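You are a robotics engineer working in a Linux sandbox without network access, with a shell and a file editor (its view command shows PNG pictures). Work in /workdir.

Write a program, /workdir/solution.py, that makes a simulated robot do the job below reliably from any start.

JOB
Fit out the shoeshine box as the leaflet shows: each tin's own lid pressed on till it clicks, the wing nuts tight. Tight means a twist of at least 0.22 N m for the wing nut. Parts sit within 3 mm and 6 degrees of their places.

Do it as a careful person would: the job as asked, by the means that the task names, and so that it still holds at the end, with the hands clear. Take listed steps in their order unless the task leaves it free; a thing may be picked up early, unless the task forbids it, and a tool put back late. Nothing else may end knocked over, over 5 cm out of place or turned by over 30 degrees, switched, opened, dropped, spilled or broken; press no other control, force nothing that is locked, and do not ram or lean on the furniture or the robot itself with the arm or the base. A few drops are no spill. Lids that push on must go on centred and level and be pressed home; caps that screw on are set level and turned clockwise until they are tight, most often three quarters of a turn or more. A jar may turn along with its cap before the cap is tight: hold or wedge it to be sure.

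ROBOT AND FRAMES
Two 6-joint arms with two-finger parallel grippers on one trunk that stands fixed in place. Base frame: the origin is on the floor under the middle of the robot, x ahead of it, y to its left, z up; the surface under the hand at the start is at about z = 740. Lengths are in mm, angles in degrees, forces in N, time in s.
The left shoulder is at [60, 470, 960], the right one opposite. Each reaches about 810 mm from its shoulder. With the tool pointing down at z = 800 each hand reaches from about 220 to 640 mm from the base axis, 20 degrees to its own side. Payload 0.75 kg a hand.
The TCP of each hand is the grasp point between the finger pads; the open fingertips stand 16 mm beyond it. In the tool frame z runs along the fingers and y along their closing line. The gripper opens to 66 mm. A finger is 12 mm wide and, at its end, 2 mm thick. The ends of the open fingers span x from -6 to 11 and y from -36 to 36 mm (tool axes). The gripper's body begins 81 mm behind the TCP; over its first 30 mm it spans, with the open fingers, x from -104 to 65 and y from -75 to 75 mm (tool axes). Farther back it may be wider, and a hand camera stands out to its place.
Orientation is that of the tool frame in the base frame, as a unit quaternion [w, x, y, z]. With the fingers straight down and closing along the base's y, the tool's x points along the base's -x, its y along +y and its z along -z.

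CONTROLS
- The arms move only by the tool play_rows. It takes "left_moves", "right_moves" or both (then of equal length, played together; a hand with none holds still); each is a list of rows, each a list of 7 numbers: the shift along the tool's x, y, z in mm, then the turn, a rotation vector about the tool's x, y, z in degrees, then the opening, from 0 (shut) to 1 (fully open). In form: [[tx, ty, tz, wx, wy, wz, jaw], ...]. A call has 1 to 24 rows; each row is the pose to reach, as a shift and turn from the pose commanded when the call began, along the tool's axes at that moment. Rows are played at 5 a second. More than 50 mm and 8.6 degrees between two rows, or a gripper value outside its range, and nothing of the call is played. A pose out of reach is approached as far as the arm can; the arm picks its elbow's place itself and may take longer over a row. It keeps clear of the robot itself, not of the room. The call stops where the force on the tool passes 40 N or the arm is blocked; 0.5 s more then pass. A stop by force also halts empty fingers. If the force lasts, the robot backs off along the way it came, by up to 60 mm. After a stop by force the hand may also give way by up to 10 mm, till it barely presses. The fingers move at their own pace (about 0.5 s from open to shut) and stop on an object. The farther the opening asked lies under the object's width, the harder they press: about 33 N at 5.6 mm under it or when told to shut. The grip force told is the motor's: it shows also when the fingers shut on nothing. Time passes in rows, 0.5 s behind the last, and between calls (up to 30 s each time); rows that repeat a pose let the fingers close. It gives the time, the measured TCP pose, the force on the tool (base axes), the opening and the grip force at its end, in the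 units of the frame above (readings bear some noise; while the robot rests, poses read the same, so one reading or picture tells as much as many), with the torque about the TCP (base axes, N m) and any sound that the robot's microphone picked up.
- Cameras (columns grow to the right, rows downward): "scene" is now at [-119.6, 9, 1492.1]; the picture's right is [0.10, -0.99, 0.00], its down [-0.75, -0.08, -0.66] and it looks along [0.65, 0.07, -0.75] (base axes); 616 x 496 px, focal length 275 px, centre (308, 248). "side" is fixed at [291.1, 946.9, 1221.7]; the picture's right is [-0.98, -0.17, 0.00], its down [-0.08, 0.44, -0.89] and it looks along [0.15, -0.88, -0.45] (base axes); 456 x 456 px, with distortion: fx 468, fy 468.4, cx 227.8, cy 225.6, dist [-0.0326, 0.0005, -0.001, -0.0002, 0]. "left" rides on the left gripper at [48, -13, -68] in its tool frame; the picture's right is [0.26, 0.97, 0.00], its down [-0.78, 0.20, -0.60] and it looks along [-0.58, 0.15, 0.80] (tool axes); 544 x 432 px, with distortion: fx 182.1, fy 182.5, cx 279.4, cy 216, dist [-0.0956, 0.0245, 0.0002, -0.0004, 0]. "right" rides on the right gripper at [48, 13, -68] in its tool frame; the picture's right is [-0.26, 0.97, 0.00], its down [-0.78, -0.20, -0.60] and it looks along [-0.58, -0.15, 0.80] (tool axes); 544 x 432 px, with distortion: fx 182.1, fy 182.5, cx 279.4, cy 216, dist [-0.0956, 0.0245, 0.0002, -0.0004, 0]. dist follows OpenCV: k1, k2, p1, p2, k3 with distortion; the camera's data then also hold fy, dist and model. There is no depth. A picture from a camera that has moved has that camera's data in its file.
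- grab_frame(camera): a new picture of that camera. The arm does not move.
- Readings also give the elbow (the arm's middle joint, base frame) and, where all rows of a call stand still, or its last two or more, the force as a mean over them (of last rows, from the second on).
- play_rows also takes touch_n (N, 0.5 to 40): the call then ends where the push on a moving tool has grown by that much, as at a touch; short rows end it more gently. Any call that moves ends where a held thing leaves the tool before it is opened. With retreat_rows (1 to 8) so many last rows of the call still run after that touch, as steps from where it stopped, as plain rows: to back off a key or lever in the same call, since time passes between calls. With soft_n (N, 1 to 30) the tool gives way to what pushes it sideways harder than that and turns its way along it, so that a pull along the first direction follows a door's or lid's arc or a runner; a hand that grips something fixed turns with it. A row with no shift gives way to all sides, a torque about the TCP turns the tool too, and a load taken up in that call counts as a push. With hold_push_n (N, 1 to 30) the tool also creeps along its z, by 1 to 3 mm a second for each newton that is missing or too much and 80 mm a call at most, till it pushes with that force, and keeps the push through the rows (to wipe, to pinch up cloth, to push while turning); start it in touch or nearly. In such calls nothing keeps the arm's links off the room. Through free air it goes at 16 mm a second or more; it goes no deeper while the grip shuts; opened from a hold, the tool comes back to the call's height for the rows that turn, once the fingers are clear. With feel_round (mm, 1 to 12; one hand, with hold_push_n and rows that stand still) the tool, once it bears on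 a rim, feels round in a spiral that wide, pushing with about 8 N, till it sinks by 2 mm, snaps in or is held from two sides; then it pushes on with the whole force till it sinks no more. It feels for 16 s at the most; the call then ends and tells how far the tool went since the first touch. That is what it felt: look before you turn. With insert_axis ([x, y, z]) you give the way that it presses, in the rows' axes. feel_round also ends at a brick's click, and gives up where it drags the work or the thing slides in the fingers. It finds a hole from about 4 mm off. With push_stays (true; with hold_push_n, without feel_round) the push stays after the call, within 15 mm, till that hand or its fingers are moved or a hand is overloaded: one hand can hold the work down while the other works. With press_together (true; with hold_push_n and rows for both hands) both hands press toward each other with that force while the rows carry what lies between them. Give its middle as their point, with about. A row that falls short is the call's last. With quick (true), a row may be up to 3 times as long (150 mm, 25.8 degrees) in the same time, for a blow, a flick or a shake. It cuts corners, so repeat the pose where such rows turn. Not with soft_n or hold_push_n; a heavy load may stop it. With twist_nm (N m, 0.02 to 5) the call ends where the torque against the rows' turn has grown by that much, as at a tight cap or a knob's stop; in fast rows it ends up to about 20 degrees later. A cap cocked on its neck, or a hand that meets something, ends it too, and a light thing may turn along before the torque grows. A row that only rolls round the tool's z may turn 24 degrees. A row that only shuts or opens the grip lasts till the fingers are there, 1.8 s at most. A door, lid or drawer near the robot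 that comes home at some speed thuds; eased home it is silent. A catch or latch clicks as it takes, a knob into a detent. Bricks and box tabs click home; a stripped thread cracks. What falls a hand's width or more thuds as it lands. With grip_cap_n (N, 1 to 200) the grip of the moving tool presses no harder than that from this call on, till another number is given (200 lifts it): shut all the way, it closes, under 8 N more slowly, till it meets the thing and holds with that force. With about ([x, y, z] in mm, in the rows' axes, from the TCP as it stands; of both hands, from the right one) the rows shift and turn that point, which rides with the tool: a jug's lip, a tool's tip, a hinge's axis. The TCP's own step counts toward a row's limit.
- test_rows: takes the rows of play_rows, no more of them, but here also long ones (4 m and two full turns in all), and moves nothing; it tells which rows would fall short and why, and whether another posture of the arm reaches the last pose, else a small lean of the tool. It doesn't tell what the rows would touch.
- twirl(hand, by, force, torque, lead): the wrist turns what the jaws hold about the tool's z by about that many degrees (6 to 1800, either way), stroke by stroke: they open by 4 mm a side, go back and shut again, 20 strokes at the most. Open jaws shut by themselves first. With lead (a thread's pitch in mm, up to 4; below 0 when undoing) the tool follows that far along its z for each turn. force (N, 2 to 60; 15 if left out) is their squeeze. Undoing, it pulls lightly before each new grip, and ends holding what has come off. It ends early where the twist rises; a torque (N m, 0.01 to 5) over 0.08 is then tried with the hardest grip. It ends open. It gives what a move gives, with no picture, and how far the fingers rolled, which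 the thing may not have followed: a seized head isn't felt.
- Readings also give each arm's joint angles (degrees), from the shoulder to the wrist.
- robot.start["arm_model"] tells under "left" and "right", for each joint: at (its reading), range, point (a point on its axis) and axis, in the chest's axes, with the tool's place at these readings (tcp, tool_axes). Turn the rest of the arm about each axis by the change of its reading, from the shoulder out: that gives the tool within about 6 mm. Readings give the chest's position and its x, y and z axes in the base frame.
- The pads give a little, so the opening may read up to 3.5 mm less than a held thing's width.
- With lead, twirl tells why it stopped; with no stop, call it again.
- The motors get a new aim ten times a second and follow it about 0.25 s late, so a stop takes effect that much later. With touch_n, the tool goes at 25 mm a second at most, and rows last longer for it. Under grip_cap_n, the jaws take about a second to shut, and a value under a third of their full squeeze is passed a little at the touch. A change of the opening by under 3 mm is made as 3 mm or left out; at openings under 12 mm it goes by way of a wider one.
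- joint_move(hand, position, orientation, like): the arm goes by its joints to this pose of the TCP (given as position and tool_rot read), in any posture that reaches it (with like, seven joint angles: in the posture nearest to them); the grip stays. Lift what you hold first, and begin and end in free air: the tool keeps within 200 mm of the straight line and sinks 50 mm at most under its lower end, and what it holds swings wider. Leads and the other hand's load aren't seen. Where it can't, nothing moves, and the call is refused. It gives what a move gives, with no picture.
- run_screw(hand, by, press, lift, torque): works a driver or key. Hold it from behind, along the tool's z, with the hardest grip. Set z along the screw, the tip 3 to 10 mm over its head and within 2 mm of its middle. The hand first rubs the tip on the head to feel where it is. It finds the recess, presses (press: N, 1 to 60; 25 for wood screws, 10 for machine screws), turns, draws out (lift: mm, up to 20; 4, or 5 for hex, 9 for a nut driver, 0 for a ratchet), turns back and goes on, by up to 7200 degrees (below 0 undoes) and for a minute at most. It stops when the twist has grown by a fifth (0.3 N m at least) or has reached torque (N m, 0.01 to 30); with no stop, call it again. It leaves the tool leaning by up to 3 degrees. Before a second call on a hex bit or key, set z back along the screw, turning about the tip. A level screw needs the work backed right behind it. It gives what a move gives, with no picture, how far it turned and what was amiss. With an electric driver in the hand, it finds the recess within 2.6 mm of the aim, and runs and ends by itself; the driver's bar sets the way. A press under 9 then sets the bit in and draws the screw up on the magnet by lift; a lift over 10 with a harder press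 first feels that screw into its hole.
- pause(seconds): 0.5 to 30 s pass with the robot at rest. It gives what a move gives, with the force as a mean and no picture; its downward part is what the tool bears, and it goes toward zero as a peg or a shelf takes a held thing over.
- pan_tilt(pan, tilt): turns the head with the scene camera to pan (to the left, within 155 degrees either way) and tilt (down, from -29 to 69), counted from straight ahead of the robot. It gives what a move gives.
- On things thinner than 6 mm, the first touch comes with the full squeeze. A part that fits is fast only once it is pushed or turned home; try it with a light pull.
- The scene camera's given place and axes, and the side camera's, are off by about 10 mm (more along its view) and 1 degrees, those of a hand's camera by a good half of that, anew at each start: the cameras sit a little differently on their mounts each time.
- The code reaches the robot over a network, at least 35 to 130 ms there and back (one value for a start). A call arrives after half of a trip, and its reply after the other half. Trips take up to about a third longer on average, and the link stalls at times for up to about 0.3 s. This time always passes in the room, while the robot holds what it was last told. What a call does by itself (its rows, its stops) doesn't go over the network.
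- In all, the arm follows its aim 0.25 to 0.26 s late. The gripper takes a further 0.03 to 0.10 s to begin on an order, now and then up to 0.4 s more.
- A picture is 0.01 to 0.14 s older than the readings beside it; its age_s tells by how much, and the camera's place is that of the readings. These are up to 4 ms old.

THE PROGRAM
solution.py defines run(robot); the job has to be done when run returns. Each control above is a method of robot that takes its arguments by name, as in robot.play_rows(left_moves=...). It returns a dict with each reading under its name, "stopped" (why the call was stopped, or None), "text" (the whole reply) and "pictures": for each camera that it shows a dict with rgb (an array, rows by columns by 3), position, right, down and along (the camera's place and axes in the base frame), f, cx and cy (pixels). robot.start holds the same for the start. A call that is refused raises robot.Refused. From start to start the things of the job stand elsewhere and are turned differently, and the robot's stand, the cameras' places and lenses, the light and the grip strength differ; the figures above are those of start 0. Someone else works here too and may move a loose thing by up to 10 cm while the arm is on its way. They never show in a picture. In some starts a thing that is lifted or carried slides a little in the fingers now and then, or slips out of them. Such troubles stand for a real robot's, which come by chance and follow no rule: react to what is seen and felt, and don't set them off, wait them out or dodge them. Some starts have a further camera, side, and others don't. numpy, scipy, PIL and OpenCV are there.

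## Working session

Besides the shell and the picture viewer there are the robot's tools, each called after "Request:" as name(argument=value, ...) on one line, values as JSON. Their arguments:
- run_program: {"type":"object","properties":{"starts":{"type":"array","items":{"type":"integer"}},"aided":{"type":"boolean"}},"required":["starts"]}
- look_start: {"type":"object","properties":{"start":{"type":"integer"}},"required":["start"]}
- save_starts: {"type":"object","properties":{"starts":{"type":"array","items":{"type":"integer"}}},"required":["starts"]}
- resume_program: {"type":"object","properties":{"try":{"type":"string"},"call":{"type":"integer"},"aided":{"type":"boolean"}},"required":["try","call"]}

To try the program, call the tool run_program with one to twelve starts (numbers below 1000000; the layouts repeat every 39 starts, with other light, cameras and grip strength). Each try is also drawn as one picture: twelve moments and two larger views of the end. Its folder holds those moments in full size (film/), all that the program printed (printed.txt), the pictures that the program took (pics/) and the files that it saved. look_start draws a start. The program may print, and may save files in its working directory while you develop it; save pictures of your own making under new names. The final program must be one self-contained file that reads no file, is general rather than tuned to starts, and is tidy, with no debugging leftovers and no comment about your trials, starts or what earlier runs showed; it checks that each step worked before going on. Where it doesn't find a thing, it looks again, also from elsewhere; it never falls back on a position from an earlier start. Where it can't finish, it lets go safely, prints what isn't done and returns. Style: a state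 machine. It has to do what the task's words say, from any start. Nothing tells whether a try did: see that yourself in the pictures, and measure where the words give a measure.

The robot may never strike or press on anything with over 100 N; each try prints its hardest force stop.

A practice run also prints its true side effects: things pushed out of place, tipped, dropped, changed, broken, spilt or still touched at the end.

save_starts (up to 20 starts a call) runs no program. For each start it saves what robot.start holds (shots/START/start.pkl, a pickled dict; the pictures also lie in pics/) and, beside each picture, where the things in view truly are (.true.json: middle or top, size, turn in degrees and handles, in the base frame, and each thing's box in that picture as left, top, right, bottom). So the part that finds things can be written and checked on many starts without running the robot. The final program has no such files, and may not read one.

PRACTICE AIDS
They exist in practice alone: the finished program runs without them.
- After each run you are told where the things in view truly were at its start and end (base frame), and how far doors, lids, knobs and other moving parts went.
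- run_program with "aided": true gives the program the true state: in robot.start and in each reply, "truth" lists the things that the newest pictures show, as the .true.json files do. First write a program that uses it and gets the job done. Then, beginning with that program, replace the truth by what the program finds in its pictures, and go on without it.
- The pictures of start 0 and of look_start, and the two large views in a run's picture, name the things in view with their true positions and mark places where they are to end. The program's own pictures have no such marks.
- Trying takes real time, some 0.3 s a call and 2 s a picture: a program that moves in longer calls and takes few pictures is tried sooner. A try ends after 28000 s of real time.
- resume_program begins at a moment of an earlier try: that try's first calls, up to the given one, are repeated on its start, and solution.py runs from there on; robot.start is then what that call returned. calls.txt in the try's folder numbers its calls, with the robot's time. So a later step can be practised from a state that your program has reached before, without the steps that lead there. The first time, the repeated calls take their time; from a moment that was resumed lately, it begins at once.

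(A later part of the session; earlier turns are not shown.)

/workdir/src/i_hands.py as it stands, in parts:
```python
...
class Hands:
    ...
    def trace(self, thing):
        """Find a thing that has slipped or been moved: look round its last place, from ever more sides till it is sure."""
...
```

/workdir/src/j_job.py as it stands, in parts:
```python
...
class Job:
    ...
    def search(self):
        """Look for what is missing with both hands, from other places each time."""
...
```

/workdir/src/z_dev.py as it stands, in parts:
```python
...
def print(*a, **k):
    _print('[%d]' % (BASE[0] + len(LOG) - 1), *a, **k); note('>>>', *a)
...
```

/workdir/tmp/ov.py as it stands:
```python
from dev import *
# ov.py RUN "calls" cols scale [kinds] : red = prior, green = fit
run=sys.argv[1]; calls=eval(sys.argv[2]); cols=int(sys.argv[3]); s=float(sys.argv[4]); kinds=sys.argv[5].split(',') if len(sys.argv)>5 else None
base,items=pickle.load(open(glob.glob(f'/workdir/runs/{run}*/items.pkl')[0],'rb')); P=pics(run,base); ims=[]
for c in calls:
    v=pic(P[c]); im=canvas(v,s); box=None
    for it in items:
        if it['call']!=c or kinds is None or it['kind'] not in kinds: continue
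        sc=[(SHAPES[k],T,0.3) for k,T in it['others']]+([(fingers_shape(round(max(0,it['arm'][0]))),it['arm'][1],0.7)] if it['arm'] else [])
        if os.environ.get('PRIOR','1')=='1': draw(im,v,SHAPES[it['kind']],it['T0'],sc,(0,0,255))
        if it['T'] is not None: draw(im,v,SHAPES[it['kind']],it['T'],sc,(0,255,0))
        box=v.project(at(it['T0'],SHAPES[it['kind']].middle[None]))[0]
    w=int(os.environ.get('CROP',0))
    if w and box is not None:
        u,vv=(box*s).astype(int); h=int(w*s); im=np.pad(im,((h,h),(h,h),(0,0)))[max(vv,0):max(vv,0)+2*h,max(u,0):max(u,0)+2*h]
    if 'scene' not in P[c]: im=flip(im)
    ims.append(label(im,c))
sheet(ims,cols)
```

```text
truly, at the start (base frame, mm): shoeshine box middle [568.0, 119.0, 815.0], turned -171.0 degrees; long divider middle [466.0, -193.0, 764.0], turned -5.0 degrees; short divider middle [463.0, -235.0, 764.0], turned -5.0 degrees; short divider middle [459.0, -277.0, 764.0], turned -5.0 degrees; small black polish tin middle [571.0, 443.0, 751.0], turned 30.0 degrees; small brown polish tin middle [458.0, 423.0, 751.0], turned 51.0 degrees; small neutral polish tin middle [590.0, 342.0, 751.0], turned -156.0 degrees; blue-capped bottle middle [420.0, 558.0, 784.0], turned -96.0 degrees; red-capped bottle middle [688.0, 289.0, 784.0], turned -65.0 degrees; round dauber middle [697.0, -87.0, 782.0], turned 129.0 degrees; round dauber middle [730.0, -404.0, 782.0], turned 48.0 degrees; footrest bar middle [355.0, 50.0, 748.0], turned -90.0 degrees; rubber-topped foot pad middle [579.0, -454.0, 756.0], turned 116.0 degrees; black tin lid middle [324.0, 527.0, 745.0], turned 166.0 degrees; brown tin lid middle [463.0, 300.0, 745.0], turned -83.0 degrees; neutral tin lid middle [351.0, 421.0, 745.0], turned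 -68.0 degrees
truly, at the end (base frame, mm): shoeshine box middle [427.0, 51.0, 815.0], turned -77.0 degrees; long divider middle [427.0, 51.0, 770.0], turned 103.0 degrees; short divider middle [417.0, 97.0, 770.0], turned 13.0 degrees; short divider middle [438.0, 5.0, 770.0], turned -167.0 degrees; small black polish tin middle [367.0, 135.0, 756.0], turned -156.0 degrees; small brown polish tin middle [389.0, 42.0, 756.0], turned 89.0 degrees; small neutral polish tin middle [412.0, -50.0, 756.0], turned 164.0 degrees; blue-capped bottle middle [443.0, 152.0, 789.0], turned -173.0 degrees; red-capped bottle middle [488.0, -33.0, 789.0], turned -101.0 degrees; round dauber middle [461.0, 80.0, 787.0], turned 132.0 degrees; round dauber middle [471.0, 40.0, 787.0], turned 56.0 degrees; footrest bar middle [427.0, 50.0, 870.0], turned 103.0 degrees; rubber-topped foot pad middle [579.0, -454.0, 756.0], turned 116.0 degrees; black tin lid middle [367.0, 135.0, 764.0], turned 104.0 degrees; brown tin lid middle [389.0, 42.0, 764.0], turned -69.0 degrees; neutral tin lid middle [412.0, -50.0, 764.0], turned -176.0 degrees
[712] INSERT: a move was cut short: stopped in row 8 (right hand): the held thing left the tool; the commanded pose is now the measured one
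Traceback (most recent call last):
  File "solution.py", line 3421, in g
    try: return f(self)
                ~^^^^^^
  File "solution.py", line 3024, in trace
    self.hands.trace(thing)
    ~~~~~~~~~~~~~~~~^^^^^^^
  File "solution.py", line 2659, in trace
    guesses += [(0.2, T, doubt)] * (merit > 0.8)
               ~~~~~~~~~~~~~~~~~~^~~~~~~~~~~~~~~
TypeError: can't multiply sequence by non-int of type 'numpy.bool'
[718] TRACE: can't multiply sequence by non-int of type 'numpy.bool'
[748] SEARCH: a part is missing
Traceback (most recent call last):
  File "solution.py", line 3421, in g
    try: return f(self)
                ~^^^^^^
  File "solution.py", line 3024, in trace
    self.hands.trace(thing)
    ~~~~~~~~~~~~~~~~^^^^^^^
  File "solution.py", line 2659, in trace
    guesses += [(0.2, T, doubt)] * (merit > 0.8)
               ~~~~~~~~~~~~~~~~~~^~~~~~~~~~~~~~~
TypeError: can't multiply sequence by non-int of type 'numpy.bool'
[753] TRACE: can't multiply sequence by non-int of type 'numpy.bool'
[783] SEARCH: a part is missing
Traceback (most recent call last):
  File "solution.py", line 3421, in g
    try: return f(self)
                ~^^^^^^
  File "solution.py", line 3024, in trace
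    self.hands.trace(thing)
    ~~~~~~~~~~~~~~~~^^^^^^^
  File "solution.py", line 2659, in trace
    guesses += [(0.2, T, doubt)] * (merit > 0.8)
               ~~~~~~~~~~~~~~~~~~^~~~~~~~~~~~~~~
TypeError: can't multiply sequence by non-int of type 'numpy.bool'
[788] TRACE: can't multiply sequence by non-int of type 'numpy.bool'
[818] SEARCH: a part is missing
Traceback (most recent call last):
  File "solution.py", line 3421, in g
    try: return f(self)
                ~^^^^^^
  File "solution.py", line 3024, in trace
    self.hands.trace(thing)
    ~~~~~~~~~~~~~~~~^^^^^^^
  File "solution.py", line 2659, in trace
    guesses += [(0.2, T, doubt)] * (merit > 0.8)
               ~~~~~~~~~~~~~~~~~~^~~~~~~~~~~~~~~
TypeError: can't multiply sequence by non-int of type 'numpy.bool'
[823] TRACE: can't multiply sequence by non-int of type 'numpy.bool'
[853] SEARCH: a part is missing
[854] not done: nut, pad
[854] calls 855 real 1750 cpu 285

start 255: the program ran to its end; ended at 1129 s after 607 calls; force stops 0; side effects: none; picture: runs/061_start255/film.png
truly, at the start (base frame, mm): shoeshine box middle [591.0, 45.0, 815.0], turned -87.0 degrees; long divider middle [505.0, -170.0, 764.0], turned 0.0 degrees; short divider middle [505.0, -212.0, 764.0], turned 0.0 degrees; short divider middle [505.0, -254.0, 764.0], turned 0.0 degrees; small black polish tin middle [395.0, 521.0, 751.0], turned -158.0 degrees; small brown polish tin middle [493.0, 430.0, 751.0], turned 104.0 degrees; small neutral polish tin middle [432.0, 290.0, 751.0], turned 34.0 degrees; blue-capped bottle middle [723.0, 354.0, 784.0], turned 1.0 degrees; red-capped bottle middle [652.0, 281.0, 784.0], turned 163.0 degrees; round dauber middle [313.0, -236.0, 782.0],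 turned -55.0 degrees; round dauber middle [407.0, 2.0, 782.0], turned -74.0 degrees; footrest bar middle [346.0, 37.0, 748.0], turned -91.0 degrees; rubber-topped foot pad middle [399.0, -441.0, 756.0], turned -137.0 degrees; black tin lid middle [674.0, 443.0, 745.0], turned 0.0 degrees; brown tin lid middle [339.0, 288.0, 745.0], turned -59.0 degrees; neutral tin lid middle [375.0, 424.0, 745.0], turned 126.0 degrees
truly, at the end (base frame, mm): shoeshine box middle [419.0, 64.0, 815.0], turned -80.0 degrees; long divider middle [420.0, 64.0, 770.0], turned 100.0 degrees; short divider middle [412.0, 110.0, 770.0], turned 10.0 degrees; short divider middle [428.0, 18.0, 770.0], turned 10.0 degrees; small black polish tin middle [365.0, 152.0, 756.0], turned 65.0 degrees; small brown polish tin middle [381.0, 58.0, 756.0], turned 79.0 degrees; small neutral polish tin middle [396.0, -36.0, 756.0], turned -165.0 degrees; blue-capped bottle middle [723.0, 354.0, 784.0], turned 1.0 degrees; red-capped bottle middle [652.0, 281.0, 784.0], turned 163.0 degrees; round dauber middle [313.0, -236.0, 782.0], turned -55.0 degrees; round dauber middle [543.0, 282.0, 782.0], turned -18.0 degrees; footrest bar middle [573.0, 495.0, 748.0], turned 100.0 degrees; rubber-topped foot pad middle [399.0, -441.0, 756.0], turned -137.0 degrees; black tin lid middle [365.0, 152.0, 764.0], turned 35.0 degrees; brown tin lid middle [381.0, 58.0, 764.0], turned 160.0 degrees; neutral tin lid middle [396.0, -36.0, 764.0], turned 1.0 degrees
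~~~~~~~~~~~~~
TypeError: can't multiply sequence by non-int of type 'numpy.bool'
[333] TRACE: can't multiply sequence by non-int of type 'numpy.bool'
[337] APPROACH: the neutral tin is not where it was
Traceback (most recent call last):
  File "solution.py", line 3421, in g
    try: return f(self)
                ~^^^^^^
  File "solution.py", line 3024, in trace
    self.hands.trace(thing)
    ~~~~~~~~~~~~~~~~^^^^^^^
  File "solution.py", line 2659, in trace
    guesses += [(0.2, T, doubt)] * (merit > 0.8)
               ~~~~~~~~~~~~~~~~~~^~~~~~~~~~~~~~~
TypeError: can't multiply sequence by non-int of type 'numpy.bool'
[342] TRACE: can't multiply sequence by non-int of type 'numpy.bool'
[500] VERIFY: the neutral lid is upside down
[503] SLIDE: no fingertip gets beside the neutral lid
Traceback (most recent call last):
  File "solution.py", line 3421, in g
    try: return f(self)
                ~^^^^^^
  File "solution.py", line 3024, in trace
    self.hands.trace(thing)
    ~~~~~~~~~~~~~~~~^^^^^^^
  File "solution.py", line 2659, in trace
    guesses += [(0.2, T, doubt)] * (merit > 0.8)
               ~~~~~~~~~~~~~~~~~~^~~~~~~~~~~~~~~
TypeError: can't multiply sequence by non-int of type 'numpy.bool'
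[508] TRACE: can't multiply sequence by non-int of type 'numpy.bool'
[538] SEARCH: a part is missing
Traceback (most recent call last):
  File "solution.py", line 3421, in g
    try: return f(self)
                ~^^^^^^
  File "solution.py", line 3024, in trace
    self.hands.trace(thing)
    ~~~~~~~~~~~~~~~~^^^^^^^
  File "solution.py", line 2659, in trace
    guesses += [(0.2, T, doubt)] * (merit > 0.8)
               ~~~~~~~~~~~~~~~~~~^~~~~~~~~~~~~~~
TypeError: can't multiply sequence by non-int of type 'numpy.bool'
[542] TRACE: can't multiply sequence by non-int of type 'numpy.bool'
[571] SEARCH: a part is missing
Traceback (most recent call last):
  File "solution.py", line 3421, in g
    try: return f(self)
                ~^^^^^^
  File "solution.py", line 3024, in trace
    self.hands.trace(thing)
    ~~~~~~~~~~~~~~~~^^^^^^^
  File "solution.py", line 2659, in trace
    guesses += [(0.2, T, doubt)] * (merit > 0.8)
               ~~~~~~~~~~~~~~~~~~^~~~~~~~~~~~~~~
TypeError: can't multiply sequence by non-int of type 'numpy.bool'
[576] TRACE: can't multiply sequence by non-int of type 'numpy.bool'
[606] SEARCH: a part is missing
[607] not done: neutral lid, blue bottle, dauber, dauber, red bottle, bar, nut, nut, pad
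[607] calls 608 real 1505 cpu 313

start 256: the program ran to its end; ended at 1466 s after 954 calls; force stops 0; side effects: none; picture: runs/061_start256/film.png
truly, at the start (base frame, mm): shoeshine box middle [515.0, 28.0, 815.0], turned -88.0 degrees; long divider middle [449.0, -181.0, 764.0], turned -6.0 degrees; short divider middle [444.0, -223.0, 764.0], turned -6.0 degrees; short divider middle [440.0, -264.0, 764.0], turned -6.0 degrees; small black polish tin middle [595.0, 507.0, 751.0], turned -173.0 degrees; small brown polish tin middle [403.0, 467.0, 751.0], turned 130.0 degrees; small neutral polish tin middle [478.0, 252.0, 751.0], turned -4.0 degrees; blue-capped bottle middle [660.0, 142.0, 784.0], turned -139.0 degrees; red-capped bottle middle [597.0, 377.0, 784.0], turned 70.0 degrees; round dauber middle [388.0, -453.0, 782.0], turned -157.0 degrees; round dauber middle [287.0, -266.0, 782.0], turned 116.0 degrees; footrest bar middle [306.0, 102.0, 748.0], turned -89.0 degrees; rubber-topped foot pad middle [668.0, -329.0, 753.0], turned 81.0 degrees; black tin lid middle [296.0, 477.0, 745.0], turned 31.0 degrees; brown tin lid middle [456.0, 361.0, 745.0], turned -93.0 degrees; neutral tin lid middle [287.0, 360.0, 745.0], turned 96.0 degrees
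truly, at the end (base frame, mm): shoeshine box middle [421.0, 66.0, 815.0], turned -76.0 degrees; long divider middle [421.0, 66.0, 770.0], turned 104.0 degrees; short divider middle [410.0, 112.0, 770.0], turned 14.0 degrees; short divider middle [432.0, 20.0, 770.0], turned -166.0 degrees; small black polish tin middle [361.0, 149.0, 756.0], turned -30.0 degrees; small brown polish tin middle [382.0, 57.0, 756.0], turned 14.0 degrees; small neutral polish tin middle [406.0, -36.0, 756.0], turned -125.0 degrees; blue-capped bottle middle [436.0, 167.0, 789.0], turned -95.0 degrees; red-capped bottle middle [481.0, -18.0, 789.0], turned -2.0 degrees; round dauber middle [464.0, 54.0, 787.0], turned -163.0 degrees; round dauber middle [454.0, 95.0, 787.0], turned 69.0 degrees; footrest bar middle [422.0, 65.0, 870.0], turned -76.0 degrees; rubber-topped foot pad middle [422.0, 65.0, 878.0], turned 103.0 degrees; black tin lid middle [361.0, 149.0, 764.0], turned -179.0 degrees; brown tin lid middle [382.0, 57.0, 764.0], turned -113.0 degrees; neutral tin lid middle [406.0, -36.0, 764.0], turned -171.0 degrees
[954] the box is fitted out
[954] calls 955 real 1719 cpu 148

start 257: the program ran to its end; ended at 595 s after 326 calls; force stops 0; side effects: none; picture: runs/061_start257/film.png
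truly, at the start (base frame, mm): shoeshine box middle [578.0, 71.0, 815.0], turned 77.0 degrees; long divider middle [472.0, -189.0, 764.0], turned -7.0 degrees; short divider middle [467.0, -230.0, 764.0], turned -7.0 degrees; short divider middle [462.0, -272.0, 764.0], turned -7.0 degrees; small black polish tin middle [578.0, 410.0, 751.0], turned 11.0 degrees; small brown polish tin middle [448.0, 483.0, 751.0], turned -29.0 degrees; small neutral polish tin middle [302.0, 374.0, 751.0], turned -16.0 degrees; blue-capped bottle middle [402.0, 384.0, 784.0], turned 76.0 degrees; red-capped bottle middle [472.0, 391.0, 784.0], turned 79.0 degrees; round dauber middle [595.0, -134.0, 782.0], turned -146.0 degrees; round dauber middle [650.0, -208.0, 782.0], turned 152.0 degrees; footrest bar middle [311.0, 25.0, 748.0], turned -97.0 degrees; rubber-topped foot pad middle [404.0, -391.0, 760.0], turned -5.0 degrees; black tin lid middle [564.0, 303.0, 745.0], turned -155.0 degrees; brown tin lid middle [451.0, 582.0, 745.0], turned 124.0 degrees; neutral tin lid middle [320.0, 256.0, 745.0], turned 105.0 degrees
truly, at the end (base frame, mm): shoeshine box middle [428.0, 54.0, 815.0], turned 106.0 degrees; long divider middle [428.0, 54.0, 770.0], turned 106.0 degrees; short divider middle [415.0, 99.0, 770.0], turned 16.0 degrees; short divider middle [440.0, 9.0, 770.0], turned -164.0 degrees; small black polish tin middle [492.0, -26.0, 756.0], turned -50.0 degrees; small brown polish tin middle [466.0, 66.0, 756.0], turned 164.0 degrees; small neutral polish tin middle [302.0, 374.0, 751.0], turned -16.0 degrees; blue-capped bottle middle [402.0, 384.0, 784.0], turned 76.0 degrees; red-capped bottle middle [472.0, 391.0, 784.0], turned 79.0 degrees; round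 dauber middle [595.0, -134.0, 782.0], turned -146.0 degrees; round dauber middle [650.0, -208.0, 782.0], turned 152.0 degrees; footrest bar middle [401.0, -523.0, 748.0], turned 180.0 degrees; rubber-topped foot pad middle [404.0, -391.0, 760.0], turned -5.0 degrees; black tin lid middle [564.0, 303.0, 745.0], turned -155.0 degrees; brown tin lid middle [451.0, 582.0, 745.0], turned 124.0 degrees; neutral tin lid middle [320.0, 256.0, 745.0], turned 105.0 degrees
[288] APPROACH: the neutral tin is not where it was
Traceback (most recent call last):
  File "solution.py", line 3421, in g
    try: return f(self)
                ~^^^^^^
  File "solution.py", line 3024, in trace
    self.hands.trace(thing)
    ~~~~~~~~~~~~~~~~^^^^^^^
  File "solution.py", line 2659, in trace
    guesses += [(0.2, T, doubt)] * (merit > 0.8)
               ~~~~~~~~~~~~~~~~~~^~~~~~~~~~~~~~~
TypeError: can't multiply sequence by non-int of type 'numpy.bool'
[293] TRACE: can't multiply sequence by non-int of type 'numpy.bool'
[297] APPROACH: the neutral tin is not where it was
Traceback (most recent call last):
  File "solution.py", line 3421, in g
    try: return f(self)
                ~^^^^^^
  File "solution.py", line 3024, in trace
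    self.hands.trace(thing)
    ~~~~~~~~~~~~~~~~^^^^^^^
  File "solution.py", line 2659, in trace
    guesses += [(0.2, T, doubt)] * (merit > 0.8)
               ~~~~~~~~~~~~~~~~~~^~~~~~~~~~~~~~~
TypeError: can't multiply sequence by non-int of type 'numpy.bool'
[302] TRACE: can't multiply sequence by non-int of type 'numpy.bool'
[306] APPROACH: the neutral tin is not where it was
Traceback (most recent call last):
  File "solution.py", line 3421, in g
    try: return f(self)
                ~^^^^^^
  File "solution.py", line 3024, in trace
    self.hands.trace(thing)
    ~~~~~~~~~~~~~~~~^^^^^^^
  File "solution.py", line 2659, in trace
    guesses += [(0.2, T, doubt)] * (merit > 0.8)
               ~~~~~~~~~~~~~~~~~~^~~~~~~~~~~~~~~
TypeError: can't multiply sequence by non-int of type 'numpy.bool'
[311] TRACE: can't multiply sequence by non-int of type 'numpy.bool'
[315] APPROACH: the neutral tin is not where it was
Traceback (most recent call last):
  File "solution.py", line 3421, in g
    try: return f(self)
                ~^^^^^^
  File "solution.py", line 3024, in trace
    self.hands.trace(thing)
    ~~~~~~~~~~~~~~~~^^^^^^^
  File "solution.py", line 2659, in trace
    guesses += [(0.2, T, doubt)] * (merit > 0.8)
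               ~~~~~~~~~~~~~~~~~~^~~~~~~~~~~~~~~
TypeError: can't multiply sequence by non-int of type 'numpy.bool'
[320] TRACE: can't multiply sequence by non-int of type 'numpy.bool'
[324] APPROACH: the neutral tin is not where it was
[326] not done: neutral tin, black lid, brown lid, neutral lid, blue bottle, dauber, dauber, red bottle, bar, nut, nut, pad
[326] calls 327 real 919 cpu 144
```

```bash
cd /workdir; cat > tmp/e1.py <<'E'
from tmp.ed import *
sub('i_hands','''            guesses += [(0.2, T, doubt)] * (merit > 0.8)
''','''            if merit > 0.8:
                guesses.append((0.2, T, doubt))
''')
E
./py tmp/e1.py; grep -nE "[\]\)] \* (\(|bool|all|any|not)" src/[a-y]*.py | grep -E "\] \* |,\) \* |grasps \* " | cut -c1-190; grep -nE "\] \* \(|\] \* all|\] \* bool|,\) \* \(" src/[a-y]*.py | cut -c1-190
```

```text
src/d_skins.py:148:        like = likeness(self.colours[index], paints) + self.burnt[index] * (paints[:, 0] > 0.3)
src/e_cell.py:84:        return [(0.3, 0.3, 0, 0, 0, min(yaw, 0.1)), (6, 6, 0, 0, 0, yaw)] + [(22, 22, 0, 0, 0, 6)] * (self.kind == "box")
src/f_plan.py:199:                    found += [(grasp.cost + (place.cost if place else 15) - gap / 2, grasp, twin)] * (gap > 5)
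src/g_find.py:84:                    places += [T] * all(norm((T - place)[:2, 3]) > 30 for place in places)
src/g_find.py:168:            skin, heights = skin_of(thing.kind, thing.colour, rest), np.r_[LEDGES, [near[2]] * (rest[0] == 0)]
src/g_find.py:214:                    doubts = thing.doubts + [LEANING] * (thing.kind in DIVIDERS and not thing.fallen)
src/h_layout.py:78:                    blockers += [thing] * (gap < 12 or box_gap(T, at(thing.T, corners((-25, 25), (-27, 27), [0]))) < 31)
src/i_hands.py:69:        things = [self.box] + [self.bar] * (self.bar.seated and thing is not self.bar) + [thing]
src/i_hands.py:207:        for height, swing in [(entry + 14, swing)] * bool(swing) + [(entry + 12, 0), (entry + 4, 0)]:
src/i_hands.py:302:        for sure in (9,) * (thing.kind in DISCS) + SURE_MERITS:
src/i_hands.py:441:            turn_back = SIDE[arm.hand] * (arm.joints(tool)[5] - arm.q[5])
src/i_hands.py:450:            turned = SIDE[arm.hand] * (arm.q[5] - begin)
src/j_job.py:98:        self.cell.play({arm: (path + path[-1:] * (length - len(path)), FULL_OPENING) for arm, path in paths.items()})
src/j_job.py:195:        self.leg = self.layout.put_away(thing.parent, [task.goal] * (wanted and task.goal.admits(thing)))
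src/j_job.py:214:                self.leg = self.layout.aside(self.thing, [self.box.T, landing.T] + pull[-1:] * (self.thing.kind != "bar"))
```

```bash
cd /workdir && grep -v "^  File\|^    \|^Traceback\|^$" runs/061_start257/trace.txt | sed -n '/\[28[0-9]/,$p' | head -24 | cut -c1-200; echo; grep -v "^  File\|^    \|^Traceback\|^$" runs/061_start255/trace.txt | sed -n '/^== \[3[12][0-9]/,$p' | grep -v " look " | head -70 | cut -c1-200
```

```text
[281]   look l box 0.75/338 d (0.2 0.0 -0.0 0.0 0.0 0.0)  w60.1
[283]   look l box 0.82/305 d (-0.1 0.2 0.0 0.0 -0.0 -0.0)  w66.0
[283]   verify tin 0.96 1.04 0.98 1.03 d (0.2 -0.8 0.3 0.0 0.1 0.0)
== [280-283] t483 cpu2 VERIFY -> CHECK (0.9 0.3 0.1) true in box (1.1 -39.8 5.0) tilt 0
== [283-283] t483 cpu0 CHECK -> LOOK_OVER 
== [283-286] t491 cpu0 LOOK_OVER -> PLAN 
== [286-286] t491 cpu7 PLAN -> APPROACH neutral tin at (301.3 372.9 740.0) -> box left cost 6.4 lean 15 drop 8
[288]   look l tin 0.49/71 d (0.0 0.0 0.0 0.0 0.0 0.0)  w66.0
[288]   refind [('neutral tin', False)]
>>> APPROACH: the neutral tin is not where it was
== [286-288] t501 cpu1 APPROACH -> RECOVER 
== [288-288] t501 cpu0 RECOVER -> LOOK_OVER 
== [288-290] t505 cpu0 LOOK_OVER -> PLAN missing ['neutral tin']
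== [290-290] t505 cpu0 PLAN -> TRACE 
[293]   look l box 0.91/43 d (-0.1 0.1 0.0 -0.0 -0.0 -0.0)  w66.0
[293]   locate neutral tin 2 merit 1.20 (300.4 373.5 750.6) tilt 0 yaw -146 (3, 3, 0.02, 0.02, 0.02, 0.02) cpu 3 true [([302.0, 374.0, 751.0], 0)]
TypeError: can't multiply sequence by non-int of type 'numpy.bool'
>>> TRACE: can't multiply sequence by non-int of type 'numpy.bool'
== [290-293] t508 cpu3 TRACE -> RECOVER 
== [293-293] t508 cpu0 RECOVER -> LOOK_OVER 
[295]   refind [('neutral tin', '(300.5 372.2)')]
== [293-295] t514 cpu1 LOOK_OVER -> PLAN 
== [295-295] t514 cpu8 PLAN -> APPROACH neutral tin at (300.5 372.2 740.0) -> box left cost 6.4 lean 15 drop 8
[297]   look l tin 0.50/72 d (0.0 0.0 0.0 0.0 0.0 0.0)  w66.0

== [311-311] t532 cpu0 CHECK -> LOOK_OVER 
== [311-314] t541 cpu0 LOOK_OVER -> PLAN 
== [314-314] t541 cpu2 PLAN -> APPROACH neutral tin at (433.8 291.7 740.0) -> box left cost 6.2 lean 15 drop 8
[316]   refind [('neutral tin', False)]
>>> APPROACH: the neutral tin is not where it was
== [314-316] t547 cpu1 APPROACH -> RECOVER 
== [316-318] t550 cpu0 RECOVER -> LOOK_OVER 
== [318-320] t554 cpu0 LOOK_OVER -> PLAN missing ['neutral tin']
== [320-320] t554 cpu0 PLAN -> TRACE 
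[324]   locate neutral tin 2 merit 1.10 (463.6 362.0 750.0) tilt 179 yaw 70 (3, 3, 0.7, 2, 2, 5) cpu 2 true [([462.0, 359.0, 751.0], 0)]
TypeError: can't multiply sequence by non-int of type 'numpy.bool'
>>> TRACE: can't multiply sequence by non-int of type 'numpy.bool'
== [320-324] t561 cpu2 TRACE -> RECOVER 
== [324-324] t561 cpu0 RECOVER -> LOOK_OVER 
[326]   refind [('neutral tin', '(463.4 359.4)')]
== [324-326] t569 cpu1 LOOK_OVER -> PLAN 
== [326-326] t569 cpu3 PLAN -> APPROACH neutral tin at (463.4 359.4 740.0) -> box left cost 6.2 lean 15 drop 8
[328]   refind [('neutral tin', False)]
>>> APPROACH: the neutral tin is not where it was
== [326-328] t575 cpu1 APPROACH -> RECOVER 
== [328-328] t575 cpu0 RECOVER -> LOOK_OVER 
== [328-330] t580 cpu0 LOOK_OVER -> PLAN missing ['neutral tin']
== [330-330] t580 cpu0 PLAN -> TRACE 
[333]   locate neutral tin 2 merit 1.09 (466.1 359.7 750.6) tilt 0 yaw -9 (3, 3, 0.02, 0.02, 0.02, 0.02) cpu 2 true [([462.0, 359.0, 751.0], 0)]
TypeError: can't multiply sequence by non-int of type 'numpy.bool'
>>> TRACE: can't multiply sequence by non-int of type 'numpy.bool'
== [330-333] t585 cpu3 TRACE -> RECOVER 
== [333-333] t585 cpu0 RECOVER -> LOOK_OVER 
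[335]   refind [('neutral tin', '(463.4 359.6)')]
== [333-335] t592 cpu1 LOOK_OVER -> PLAN 
== [335-335] t592 cpu3 PLAN -> APPROACH neutral tin at (463.4 359.6 740.0) -> box left cost 6.2 lean 15 drop 8
[337]   refind [('neutral tin', False)]
>>> APPROACH: the neutral tin is not where it was
== [335-337] t600 cpu1 APPROACH -> RECOVER 
== [337-337] t600 cpu0 RECOVER -> LOOK_OVER 
== [337-339] t604 cpu0 LOOK_OVER -> PLAN missing ['neutral tin']
== [339-339] t604 cpu0 PLAN -> TRACE 
[342]   locate neutral tin 2 merit 1.16 (465.1 359.4 750.6) tilt 0 yaw -2 (3, 3, 0.02, 0.02, 0.02, 0.02) cpu 2 true [([462.0, 359.0, 751.0], 0)]
TypeError: can't multiply sequence by non-int of type 'numpy.bool'
>>> TRACE: can't multiply sequence by non-int of type 'numpy.bool'
== [339-342] t608 cpu2 TRACE -> RECOVER 
== [342-342] t608 cpu0 RECOVER -> LOOK_OVER 
[344]   refind [('neutral tin', '(463.4 359.4)')]
== [342-344] t614 cpu1 LOOK_OVER -> PLAN 
== [344-344] t614 cpu3 PLAN -> APPROACH neutral tin at (463.4 359.4 740.0) -> box left cost 6.3 lean 15 drop 8
== [344-346] t621 cpu0 APPROACH -> PICK 
== [346-352] t626 cpu0 PICK -> INSERT 
== [352-368] t650 cpu3 INSERT -> VERIFY 
[372]   verify tin 0.92 1.10 0.95 0.95 d (0.6 -0.3 0.2 0.2 -0.0 -0.0)
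== [368-372] t660 cpu3 VERIFY -> CHECK (0.7 0.2 0.2) true in box (95.6 -39.2 5.0) tilt 0
== [372-372] t660 cpu0 CHECK -> LOOK_OVER 
== [372-375] t669 cpu0 LOOK_OVER -> PLAN 
== [375-375] t669 cpu2 PLAN -> APPROACH black lid at (677.6 444.0 740.0) -> box left cost 1.3 lean 20 drop 8
== [375-377] t675 cpu0 APPROACH -> PICK 
== [377-386] t683 cpu0 PICK -> INSERT 
== [386-397] t702 cpu3 INSERT -> VERIFY 
[403]   verify lid 0.84 0.85 0.83 0.84 0.80 0.81 0.81 0.75 d (-0.8 0.7 0.3 -0.0 -0.2 0.0)
== [397-403] t716 cpu6 VERIFY -> CHECK (1.7 0.3 0.2) true in box (-96.0 -37.9 20.0) tilt 0
== [403-403] t716 cpu0 CHECK -> PRESS 
[412]    !! play_rows None ['heard: snap']
== [403-414] t735 cpu2 PRESS -> VERIFY 
[415]   verify lid 0.92 0.93 d (-0.1 0.5 -0.2 -0.0 0.0 0.0)
== [414-415] t735 cpu1 VERIFY -> CHECK (1.0 -0.2 0.0) true in box (-95.9 -36.9 19.0) tilt 0
== [415-415] t735 cpu0 CHECK -> LOOK_OVER 
== [415-418] t744 cpu0 LOOK_OVER -> PLAN 
== [418-418] t744 cpu0 PLAN -> APPROACH brown lid at (340.6 289.1 740.0) -> box left cost 0.0 lean 0 drop 8
== [418-420] t748 cpu0 APPROACH -> PICK 
== [420-426] t754 cpu0 PICK -> INSERT 
== [426-443] t776 cpu1 INSERT -> VERIFY 
[444]   verify lid 0.95 0.95 d (0.8 0.2 0.0 0.1 0.1 -0.0)
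```

```bash
cd /workdir && PRIOR=0 CROP=90 ./py tmp/ov.py 061_start257 "[288,297]" 2 2.5 tin; cp tmp/a.png tmp/b.png; PRIOR=0 CROP=90 ./py tmp/ov.py 061_start255 "[328,346]" 2 2.5 tin; ./py -c "
import cv2,numpy as np
a=cv2.imread('/workdir/tmp/a.png');b=cv2.imread('/workdir/tmp/b.png');cv2.imwrite('/workdir/tmp/a.png',np.vstack([b,a]))"; grep "^\[328\]\|^\[337\]\|^\[346\]\|^\[348\]" runs/061_start255/trace.txt; grep -n "def box_gap" -A6 src/h_layout.py; sed -n 185,313p src/b_vision.py
```

```text
[328]   look l box 0.87/24 bar 0.86/84 tin 0.52/81 d (-0.0 0.0 -0.0 -0.0 0.0 0.0)  w66.0
[328]   refind [('neutral tin', False)]
[337]   look l box 0.88/27 bar 0.88/82 tin 0.51/83 d (-0.0 0.0 0.0 -0.0 -0.0 -0.0)  w66.0
[337]   refind [('neutral tin', False)]
[346]   look l box 0.88/24 bar 0.90/82 tin 0.55/82 d (1.2 -0.3 -0.0 0.0 0.0 0.0)  w66.0
[348]   look l tin 0.55/80 d (-0.1 0.3 -0.0 0.0 0.0 0.0)  w66.0
27:def box_gap(T, points, end_margin=0.0):
28-    """How far points are from the box standing at T, seen from above."""
29-    over = abs(at(inv(T), points)[:, :2]) - BOX_HALF - vec(end_margin, 0)
30-    return float(np.linalg.norm(np.maximum(over, 0), axis=1).min())
31-
32-
33-def between(A, B, pace):
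    """The clearance between shape a at pose A and shape b at pose B, up to enough."""
    if norm(at(A, a.middle) - at(B, b.middle)) > a.radius + b.radius + enough:
        return enough
    T = inv(B) @ A
    return min(b.distance(at(T, a.probes), enough), a.distance(at(inv(T), b.probes), enough))


def seen_pieces(view, shape, T, screens=()):
    """The pieces of a shape at pose T (camera's frame) that no screen (shape, pose, margin) hides."""
    rows, shown = shape.pieces(inv(T)[:3, 3])
    points = at(T, rows[:, :3])
    shown &= (points[:, 2] > 12) & view.inside(view.project(points), 3)
    for screen, place, margin in screens:
        index = np.flatnonzero(shown)
        if len(index):
            back = inv(place)
            shown[index] = ~screen.hides(back[:3, 3], at(back, points[index]), margin)
    return rows[shown], np.flatnonzero(shown)


class Edges:
    """The picture's edges found across the pieces of a shape, and how the pieces move with its pose."""

    def __init__(self, view, rows, T, reach):
        middle, half = at(T, rows[:, :3]), rows[:, 3:6] @ T[:3, :3].T
        self.pixels = view.project(middle)
        along = (view.project(middle + half) - view.project(middle - half)) / 2
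        length = np.maximum(np.linalg.norm(along, axis=1), 1e-6)
        self.normals = along[:, ::-1] * vec(1, -1) / length[:, None]
        self.weights = rows[:, 6] * np.clip(length / 2 - rows[:, 7] / 2, 0, 1)
        self.slopes = np.column_stack([((view.project(middle + 0.01 * axis) - self.pixels) * self.normals).sum(1) / 0.01
                                       for axis in T[:3, :3].T])
        self.jacobian = np.hstack([self.slopes, np.cross(rows[:, :3], self.slopes) * math.pi / 180])
        offsets = np.arange(-reach - 1.5, reach + 1.6, 0.5)
        spots = self.pixels[:, None] + along[:, None] * np.linspace(-1, 1, 4)[:, None]
        profile = view.sample(view.tone, spots[:, :, None] + self.normals[:, None, None] * offsets[:, None]).mean(1)
        strength = np.linalg.norm(profile[:, 2:] - profile[:, :-2], axis=2)
        drawn = np.flatnonzero(rows[:, 7])
        wide = np.pad(profile[drawn], ((0, 0), (2, 2), (0, 0)), "edge")
        strength[drawn] = np.sqrt(np.maximum(((wide[:, 3:-3] - wide[:, :-6]) * (wide[:, 3:-3] - wide[:, 6:])).sum(2), 0))
        before, here, after = strength[:, :-2], strength[:, 1:-1], strength[:, 2:]
        peak = np.where((here > before) & (here >= after), here, 0)
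        best = np.argsort(-peak, axis=1)[:, :int(np.clip(reach, 3, 9))]
        fine = 0.25 * (after - before) / np.maximum(2 * here - before - after, 1e-6)
        self.offsets = np.take_along_axis(offsets[2:-2] + fine, best, 1)
        self.contrast = np.take_along_axis(peak / (profile[:, 2:-2].mean(2) + 0.1), best, 1)
        self.strength = self.contrast ** 2 / (self.contrast ** 2 + FAINT_EDGE ** 2)

    def support(self, moves, blur):
        """How well the pieces lie on edges after each of these small motions."""
        grid = np.arange(-60, 60.01, 0.5)
        table = (self.strength[:, :, None] * np.exp(-0.5 * ((grid - self.offsets[:, :, None]) / blur) ** 2)).max(1)
        index = np.clip(np.rint(moves @ self.jacobian.T * 2).astype(np.int32) + 120, 0, 240)
        return table.astype(np.float32)[np.arange(len(table)), index] @ self.weights

    def nearest(self, move, blur):
        """For each piece the offset of the edge it belongs to, and the trust in that."""
        like = self.strength * np.exp(-0.5 * ((self.offsets - (self.jacobian @ move)[:, None]) / blur) ** 2)
        total = like.sum(1) + 1e-9
        return (like * self.offsets).sum(1) / total, np.minimum(like.max(1) * 1.0, 1.0)


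FAINT_EDGE = 0.035
EDGE_NOISE = 0.7
RANDOM = np.random.default_rng(0)


class Fit:
    """A shape's pose in a camera's frame, what the picture tells about it, and the share of edges found."""

    def __init__(self, T, information, gradient, score, amount):
        self.T, self.information, self.gradient, self.score, self.amount = T, information, gradient, score, amount


def search_moves(edges, spread, start, reach):
    """Draw motions from the prior and narrow down on the few that lay the pieces on edges best."""
    root = np.linalg.cholesky(spread)
    values, axes = np.linalg.eigh((edges.jacobian @ root).T @ (edges.jacobian @ root) / len(edges.weights))
    visible = np.sqrt(np.maximum(values, 1e-9))
    draws = RANDOM.normal(size=(4000, 6)) * np.minimum(1.2, visible)
    blur = max(1.0, reach / 6)
    while True:
        merit = edges.support(start + draws @ (root @ axes).T, blur) / edges.weights.sum()
        merit = merit - 0.004 * (draws ** 2).sum(1)
        kept = draws[np.argsort(-merit)[:60]]
        if blur <= 0.9:
            break
        jitter = np.minimum(0.5 * blur / visible, 0.4 * np.minimum(1, visible))
        draws = np.vstack([kept, np.repeat(kept, 25, 0) + RANDOM.normal(size=(1500, 6)) * jitter])
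        blur *= 0.7
    return start + root @ axes @ kept[0]


def settle_shape(view, shape, T, T0, prior, screens):
    """Draw a shape from T onto the nearest edges."""
    for blurs in ((2.0, 1.5, 1.2), (1.2, 1.0, 0.8), (0.8, 0.7, 0.7)):
        rows = seen_pieces(view, shape, T, screens)[0]
        if len(rows) < 6:
            return None
        edges, move, off = Edges(view, rows, T, 5), np.zeros(6), unstep(inv(T0) @ T)
        for blur in blurs:
            offset, trust = edges.nearest(move, blur)
            weighted = edges.jacobian * (trust * edges.weights / EDGE_NOISE ** 2)[:, None]
            information, gradient = weighted.T @ edges.jacobian, weighted.T @ offset
            move = np.linalg.solve(information + prior, gradient - prior @ off)
        T = T @ step(move)
    amount = float(edges.weights.sum()) + 1e-6
    return Fit(T, information, gradient - information @ move, float(trust @ edges.weights) / amount, amount)


def fit_shape(view, shape, T0, spread, screens=(), good=0.7):
    """Lay a shape on the picture's edges, from the pose T0 with the covariance spread (shape's frame)."""
    T, prior, best = T0, np.linalg.inv(spread), None
    for _ in range(3):
        rows = seen_pieces(view, shape, T, screens)[0]
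        if len(rows) < 6:
            break
        rows = rows[np.sort(RANDOM.permutation(len(rows))[:300])]
        slopes = Edges(view, rows, T, 1).jacobian
        typical = np.percentile(np.sqrt(((slopes @ spread) * slopes).sum(1)), 80)
        if typical > 1.0:
            reach = min(45, math.ceil(3 * typical) + 2)
            T = T @ step(search_moves(Edges(view, rows, T, reach), spread, -unstep(inv(T0) @ T), reach))
        fit = settle_shape(view, shape, T, T0, prior, screens)
        if fit and (best is None or fit.score > best.score):
            best = fit
        if not fit or best.score > good or typical < 4.0:
            break
        T = fit.T
```

View /workdir/tmp/a.png

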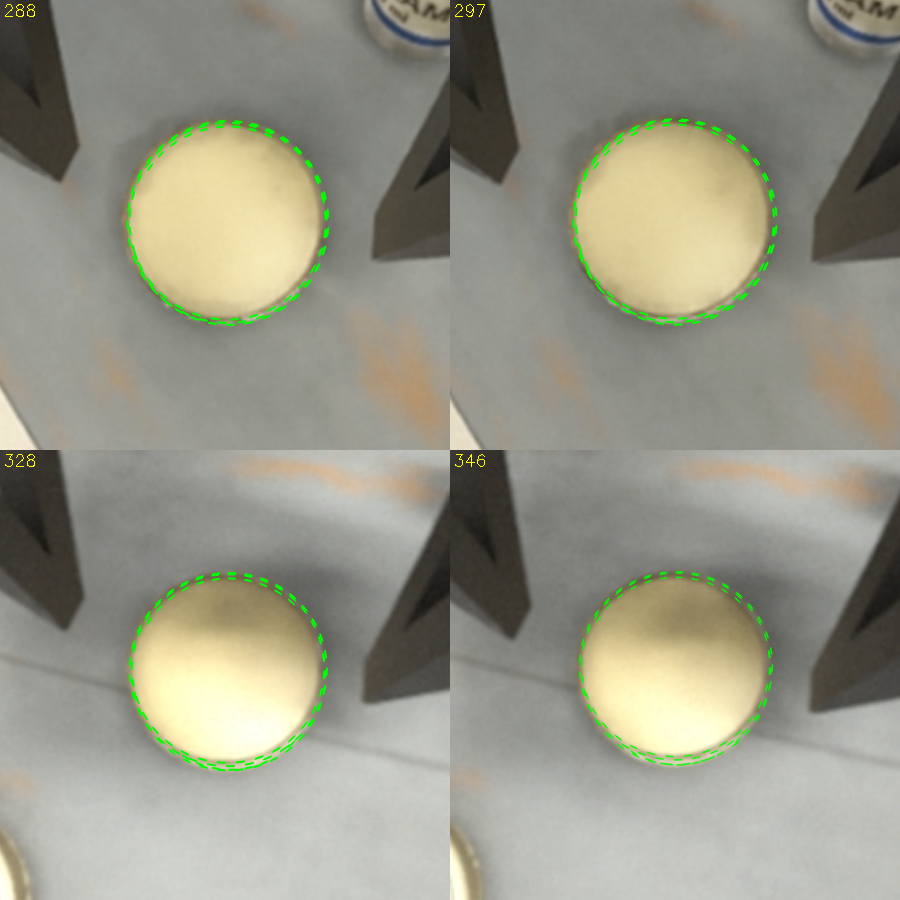

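```bash
cd /workdir && cat > tmp/sc.py <<'E'
from dev import *
import collections,re
D=collections.defaultdict(list)
for f in sorted(glob.glob('/workdir/runs/06[1-9]_*/trace.txt')+glob.glob('/workdir/runs/053_*/trace.txt')):
    name=None;state=None;buf=[]
    for l in open(f):
        m=re.match(r'== .*PLAN -> APPROACH (.*) at \(',l)
        m2=re.match(r'== \S+ \S+ \S+ (\w+) ->',l)
        if m2:
            for s,a in buf: D[name,m2.group(1)].append(s)
            buf=[]
        if m: name=m.group(1)
        m=re.search(r'look [lr] .*?(tin|lid|bottle|dauber|nut|pad|long|short) (0\.\d\d)/(\d+)',l)
        if m and name and int(m.group(3))>15: buf.append((float(m.group(2)),int(m.group(3))))
for k in sorted(D):
    if k[1] in('APPROACH','PICK','INSERT'): print(k,len(D[k]),np.percentile(D[k],[0,2,5,10,25,50,90]))
E
./py tmp/sc.py; grep -v "^  File\|^    \|^Traceback\|^$" runs/061_start255/trace.txt | sed -n '/^== \[4[6-9][0-9]/,$p' | head -24 | cut -c1-200
```

```text
('black lid', 'APPROACH') 27 [0.11 0.14 0.33 0.72 0.79 0.83 0.91]
('black lid', 'INSERT') 67 [0.64 0.65 0.69 0.78 0.82 0.83 0.86]
('black lid', 'PICK') 50 [0.67 0.71 0.75 0.81 0.84 0.88 0.92]
('black tin', 'APPROACH') 25 [0.16 0.37 0.59 0.62 0.66 0.7  0.8 ]
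('black tin', 'INSERT') 70 [0.58 0.59 0.6  0.63 0.65 0.68 0.74]
('black tin', 'PICK') 48 [0.59 0.59 0.6  0.61 0.66 0.71 0.79]
('blue-capped bottle', 'APPROACH') 20 [0.72 0.72 0.72 0.75 0.77 0.8  0.86]
('blue-capped bottle', 'INSERT') 72 [0.69 0.71 0.73 0.76 0.8  0.82 0.87]
('blue-capped bottle', 'PICK') 40 [0.75 0.75 0.76 0.76 0.8  0.81 0.86]
('brown lid', 'APPROACH') 28 [0.06 0.08 0.12 0.58 0.77 0.83 0.87]
('brown lid', 'INSERT') 66 [0.66 0.68 0.72 0.81 0.84 0.87 0.89]
('brown lid', 'PICK') 50 [0.72 0.73 0.77 0.81 0.85 0.88 0.9 ]
('brown tin', 'APPROACH') 25 [0.17 0.37 0.6  0.65 0.74 0.79 0.83]
('brown tin', 'INSERT') 90 [0.66 0.67 0.67 0.71 0.75 0.79 0.83]
('brown tin', 'PICK') 46 [0.65 0.65 0.68 0.72 0.77 0.8  0.84]
('dauber', 'APPROACH') 39 [0.65 0.66 0.7  0.71 0.73 0.75 0.83]
('dauber', 'INSERT') 246 [0.41 0.51 0.6  0.64 0.68 0.72 0.79]
('dauber', 'PICK') 78 [0.61 0.64 0.67 0.7  0.73 0.76 0.83]
('foot pad', 'APPROACH') 17 [0.67 0.68 0.7  0.72 0.77 0.8  0.87]
('foot pad', 'INSERT') 68 [0.67 0.67 0.69 0.76 0.81 0.85 0.89]
('foot pad', 'PICK') 34 [0.69 0.72 0.74 0.74 0.79 0.83 0.89]
('long divider', 'APPROACH') 25 [0.6  0.64 0.7  0.72 0.74 0.78 0.86]
('long divider', 'INSERT') 275 [0.63 0.7  0.71 0.74 0.8  0.85 0.92]
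('long divider', 'PICK') 48 [0.67 0.71 0.71 0.73 0.76 0.8  0.88]
('neutral lid', 'APPROACH') 23 [0.13 0.34 0.61 0.69 0.76 0.83 0.88]
('neutral lid', 'INSERT') 60 [0.68 0.69 0.7  0.71 0.74 0.79 0.87]
('neutral lid', 'PICK') 44 [0.65 0.67 0.68 0.72 0.79 0.84 0.89]
('neutral tin', 'APPROACH') 43 [0.47 0.47 0.47 0.49 0.56 0.67 0.76]
('neutral tin', 'INSERT') 64 [0.52 0.55 0.57 0.6  0.68 0.74 0.81]
('neutral tin', 'PICK') 68 [0.55 0.57 0.6  0.63 0.69 0.74 0.79]
('red-capped bottle', 'APPROACH') 22 [0.66 0.67 0.68 0.69 0.74 0.78 0.83]
('red-capped bottle', 'INSERT') 72 [0.72 0.73 0.74 0.77 0.78 0.82 0.86]
('red-capped bottle', 'PICK') 43 [0.67 0.68 0.69 0.71 0.77 0.79 0.84]
('short divider', 'APPROACH') 54 [0.67 0.69 0.73 0.77 0.8  0.84 0.94]
('short divider', 'INSERT') 712 [0.6  0.69 0.73 0.76 0.83 0.88 0.93]
('short divider', 'PICK') 108 [0.71 0.74 0.75 0.78 0.82 0.88 0.93]
('wing nut', 'APPROACH') 70 [0.21 0.71 0.73 0.75 0.78 0.81 0.85]
('wing nut', 'INSERT') 175 [0.68 0.72 0.73 0.75 0.77 0.8  0.87]
('wing nut', 'PICK') 138 [0.66 0.68 0.71 0.74 0.76 0.8  0.85]
== [460-467] t814 cpu0 PICK -> INSERT 
[470]   look l box 0.69/232 lid 0.69/104 d (-0.0 -0.0 0.0 0.1 -2.0 0.0) seat (2.6 0.0 44.6) tilt 2.3 w56.6
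[472]   look l box 0.69/216 lid 0.70/104 d (0.0 0.0 0.0 -0.0 -0.2 -0.0) seat (-0.8 3.7 20.8) tilt 0.2 w56.6
[474]   look l box 0.66/187 lid 0.68/104 d (0.2 0.0 -0.1 0.0 -0.2 -0.0) seat (-0.1 0.4 11.7) tilt 0.3 w56.6
== [467-482] t837 cpu4 INSERT -> VERIFY 
[483]   look l box 0.68/295 d (-0.1 0.2 -0.0 -0.0 -0.0 -0.0)  w60.5
[483]   verify lid 0.89 0.90 d (-0.1 -0.1 0.1 0.2 -0.1 -0.0)
== [482-483] t837 cpu1 VERIFY -> CHECK (0.4 0.1 0.2) true in box (94.3 -41.0 20.0) tilt 0
== [483-483] t837 cpu0 CHECK -> PRESS 
[486]   look l box 0.77/229 d (0.1 -0.1 0.0 -0.0 0.0 0.0)  w0.0
[488]   look l box 0.77/214 d (0.1 -0.0 -0.0 0.0 -0.0 0.0)  w0.0
[492]    !! play_rows None ['heard: snap']
== [483-494] t851 cpu1 PRESS -> VERIFY 
[495]   look l box 0.76/246 d (0.0 -0.2 0.0 -0.0 0.0 -0.0)  w0.0
[497]   look l box 0.69/267 d (0.4 0.6 -0.0 0.0 0.0 0.1)  w66.0
[500]   look l box 0.75/228 d (-0.0 0.1 0.0 0.0 0.0 -0.1)  w66.0
[500]   verify lid 0.84 0.82 0.80 0.78 0.76 0.76 0.76 0.92 d (302.7 1.0 748.7 -137.1 115.5 1.8)
>>> VERIFY: the neutral lid is upside down
== [494-500] t868 cpu7 VERIFY -> RECOVER (303.1 748.7 178.7) true [396.0, -36.0, 764.0] yaw 1.0 tilt 0
== [500-500] t868 cpu0 RECOVER -> LOOK_OVER 
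== [500-503] t879 cpu0 LOOK_OVER -> PLAN 
== [503-503] t879 cpu15 PLAN -> SLIDE 
>>> SLIDE: no fingertip gets beside the neutral lid
== [503-503] t879 cpu23 SLIDE -> RECOVER 
```

```bash
cd /workdir && cat > tmp/wd.py <<'E'
import re,glob
for f in sorted(glob.glob('/workdir/runs/06[01]_*/trace.txt')+glob.glob('/workdir/runs/053_*/trace.txt')):
    out=[];w=None;name=''
    for l in open(f):
        m=re.match(r'== .*PLAN -> APPROACH (.*) at \(.*(left|right) cost \S+ lean (\d+)',l)
        if m: name=m.group(1); hand=m.group(2)[0]+m.group(3)
        m=re.search(r'look [lr] .* w(\d+\.\d)',l)
        if m: w=m.group(1)
        if re.match(r'== \S+ \S+ \S+ (PICK|HAND_OVER) -> [ISP]',l) and 'tin' in name: out.append(f'{name[:3]}:{hand}:{w}')
    print(f[14:26],' '.join(out))
E
./py tmp/wd.py
```

```text
053_start234 bla:l15:53.3 bro:l15:53.3 neu:l5:51.1 neu:r15:50.6
053_start235 neu:l0:51.1 bla:l30:52.6 bro:l5:51.1 neu:l25:50.8
053_start236 neu:l0:52.5 bla:l15:53.2 bro:l5:52.5 neu:l20:51.0
053_start237 bla:l15:53.5 bro:l5:51.2 neu:l15:51.2
053_start238 neu:l5:51.0 bla:l15:52.1 bro:l5:51.0 neu:l25:51.2
053_start239 
053_start240 bla:l5:53.3 bla:r20:52.6 bro:l30:52.6 neu:l20:53.3
053_start241 bla:l15:53.3 bro:l5:52.7 neu:l20:52.5
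053_start242 bla:l15:53.6 bro:l5:51.1 neu:l20:53.3
053_start243 bla:l25:52.6 bro:l10:53.4 neu:l15:53.4
053_start244 bla:l35:53.5 bro:l5:51.0 neu:l15:50.8 neu:l5:51.0 neu:l15:53.2
053_start245 neu:l0:51.1 bla:l15:53.6 bro:l5:51.1 neu:l20:50.8
060_start195 bla:r170:53.3 bla:r170:53.3 bro:r180:53.6 bro:r180:53.3 neu:l35:53.3
061_start246 bla:l15:51.0 bro:l5:53.4 neu:l25:53.4
061_start247 bla:l15:51.2 bro:l10:52.5 neu:l25:53.5
061_start248 neu:l0:53.5 bla:l15:53.6 bro:l5:50.9 neu:l25:52.2
061_start249 neu:r5:51.2 bla:l15:53.5 bro:l5:51.2 neu:r15:51.2
061_start250 bla:l15:53.3 bro:l5:51.1 neu:l20:53.3
061_start251 neu:l5:51.3 bla:l15:50.5 bro:l5:53.6 neu:l20:53.6
061_start252 neu:l0:51.0 bla:l15:53.2 bro:l5:51.2 neu:l25:53.2
061_start253 bla:l15:53.2 bro:l5:51.2 neu:l20:52.2
061_start254 bla:l15:51.0 bro:l5:52.0 neu:l20:53.2
061_start255 bla:l15:53.1 bro:l5:51.3 neu:l15:51.1
061_start256 neu:l0:51.1 bla:l15:51.1 bro:l5:51.1 neu:l20:53.3
061_start257 bla:l30:53.5 bro:l5:52.1
```

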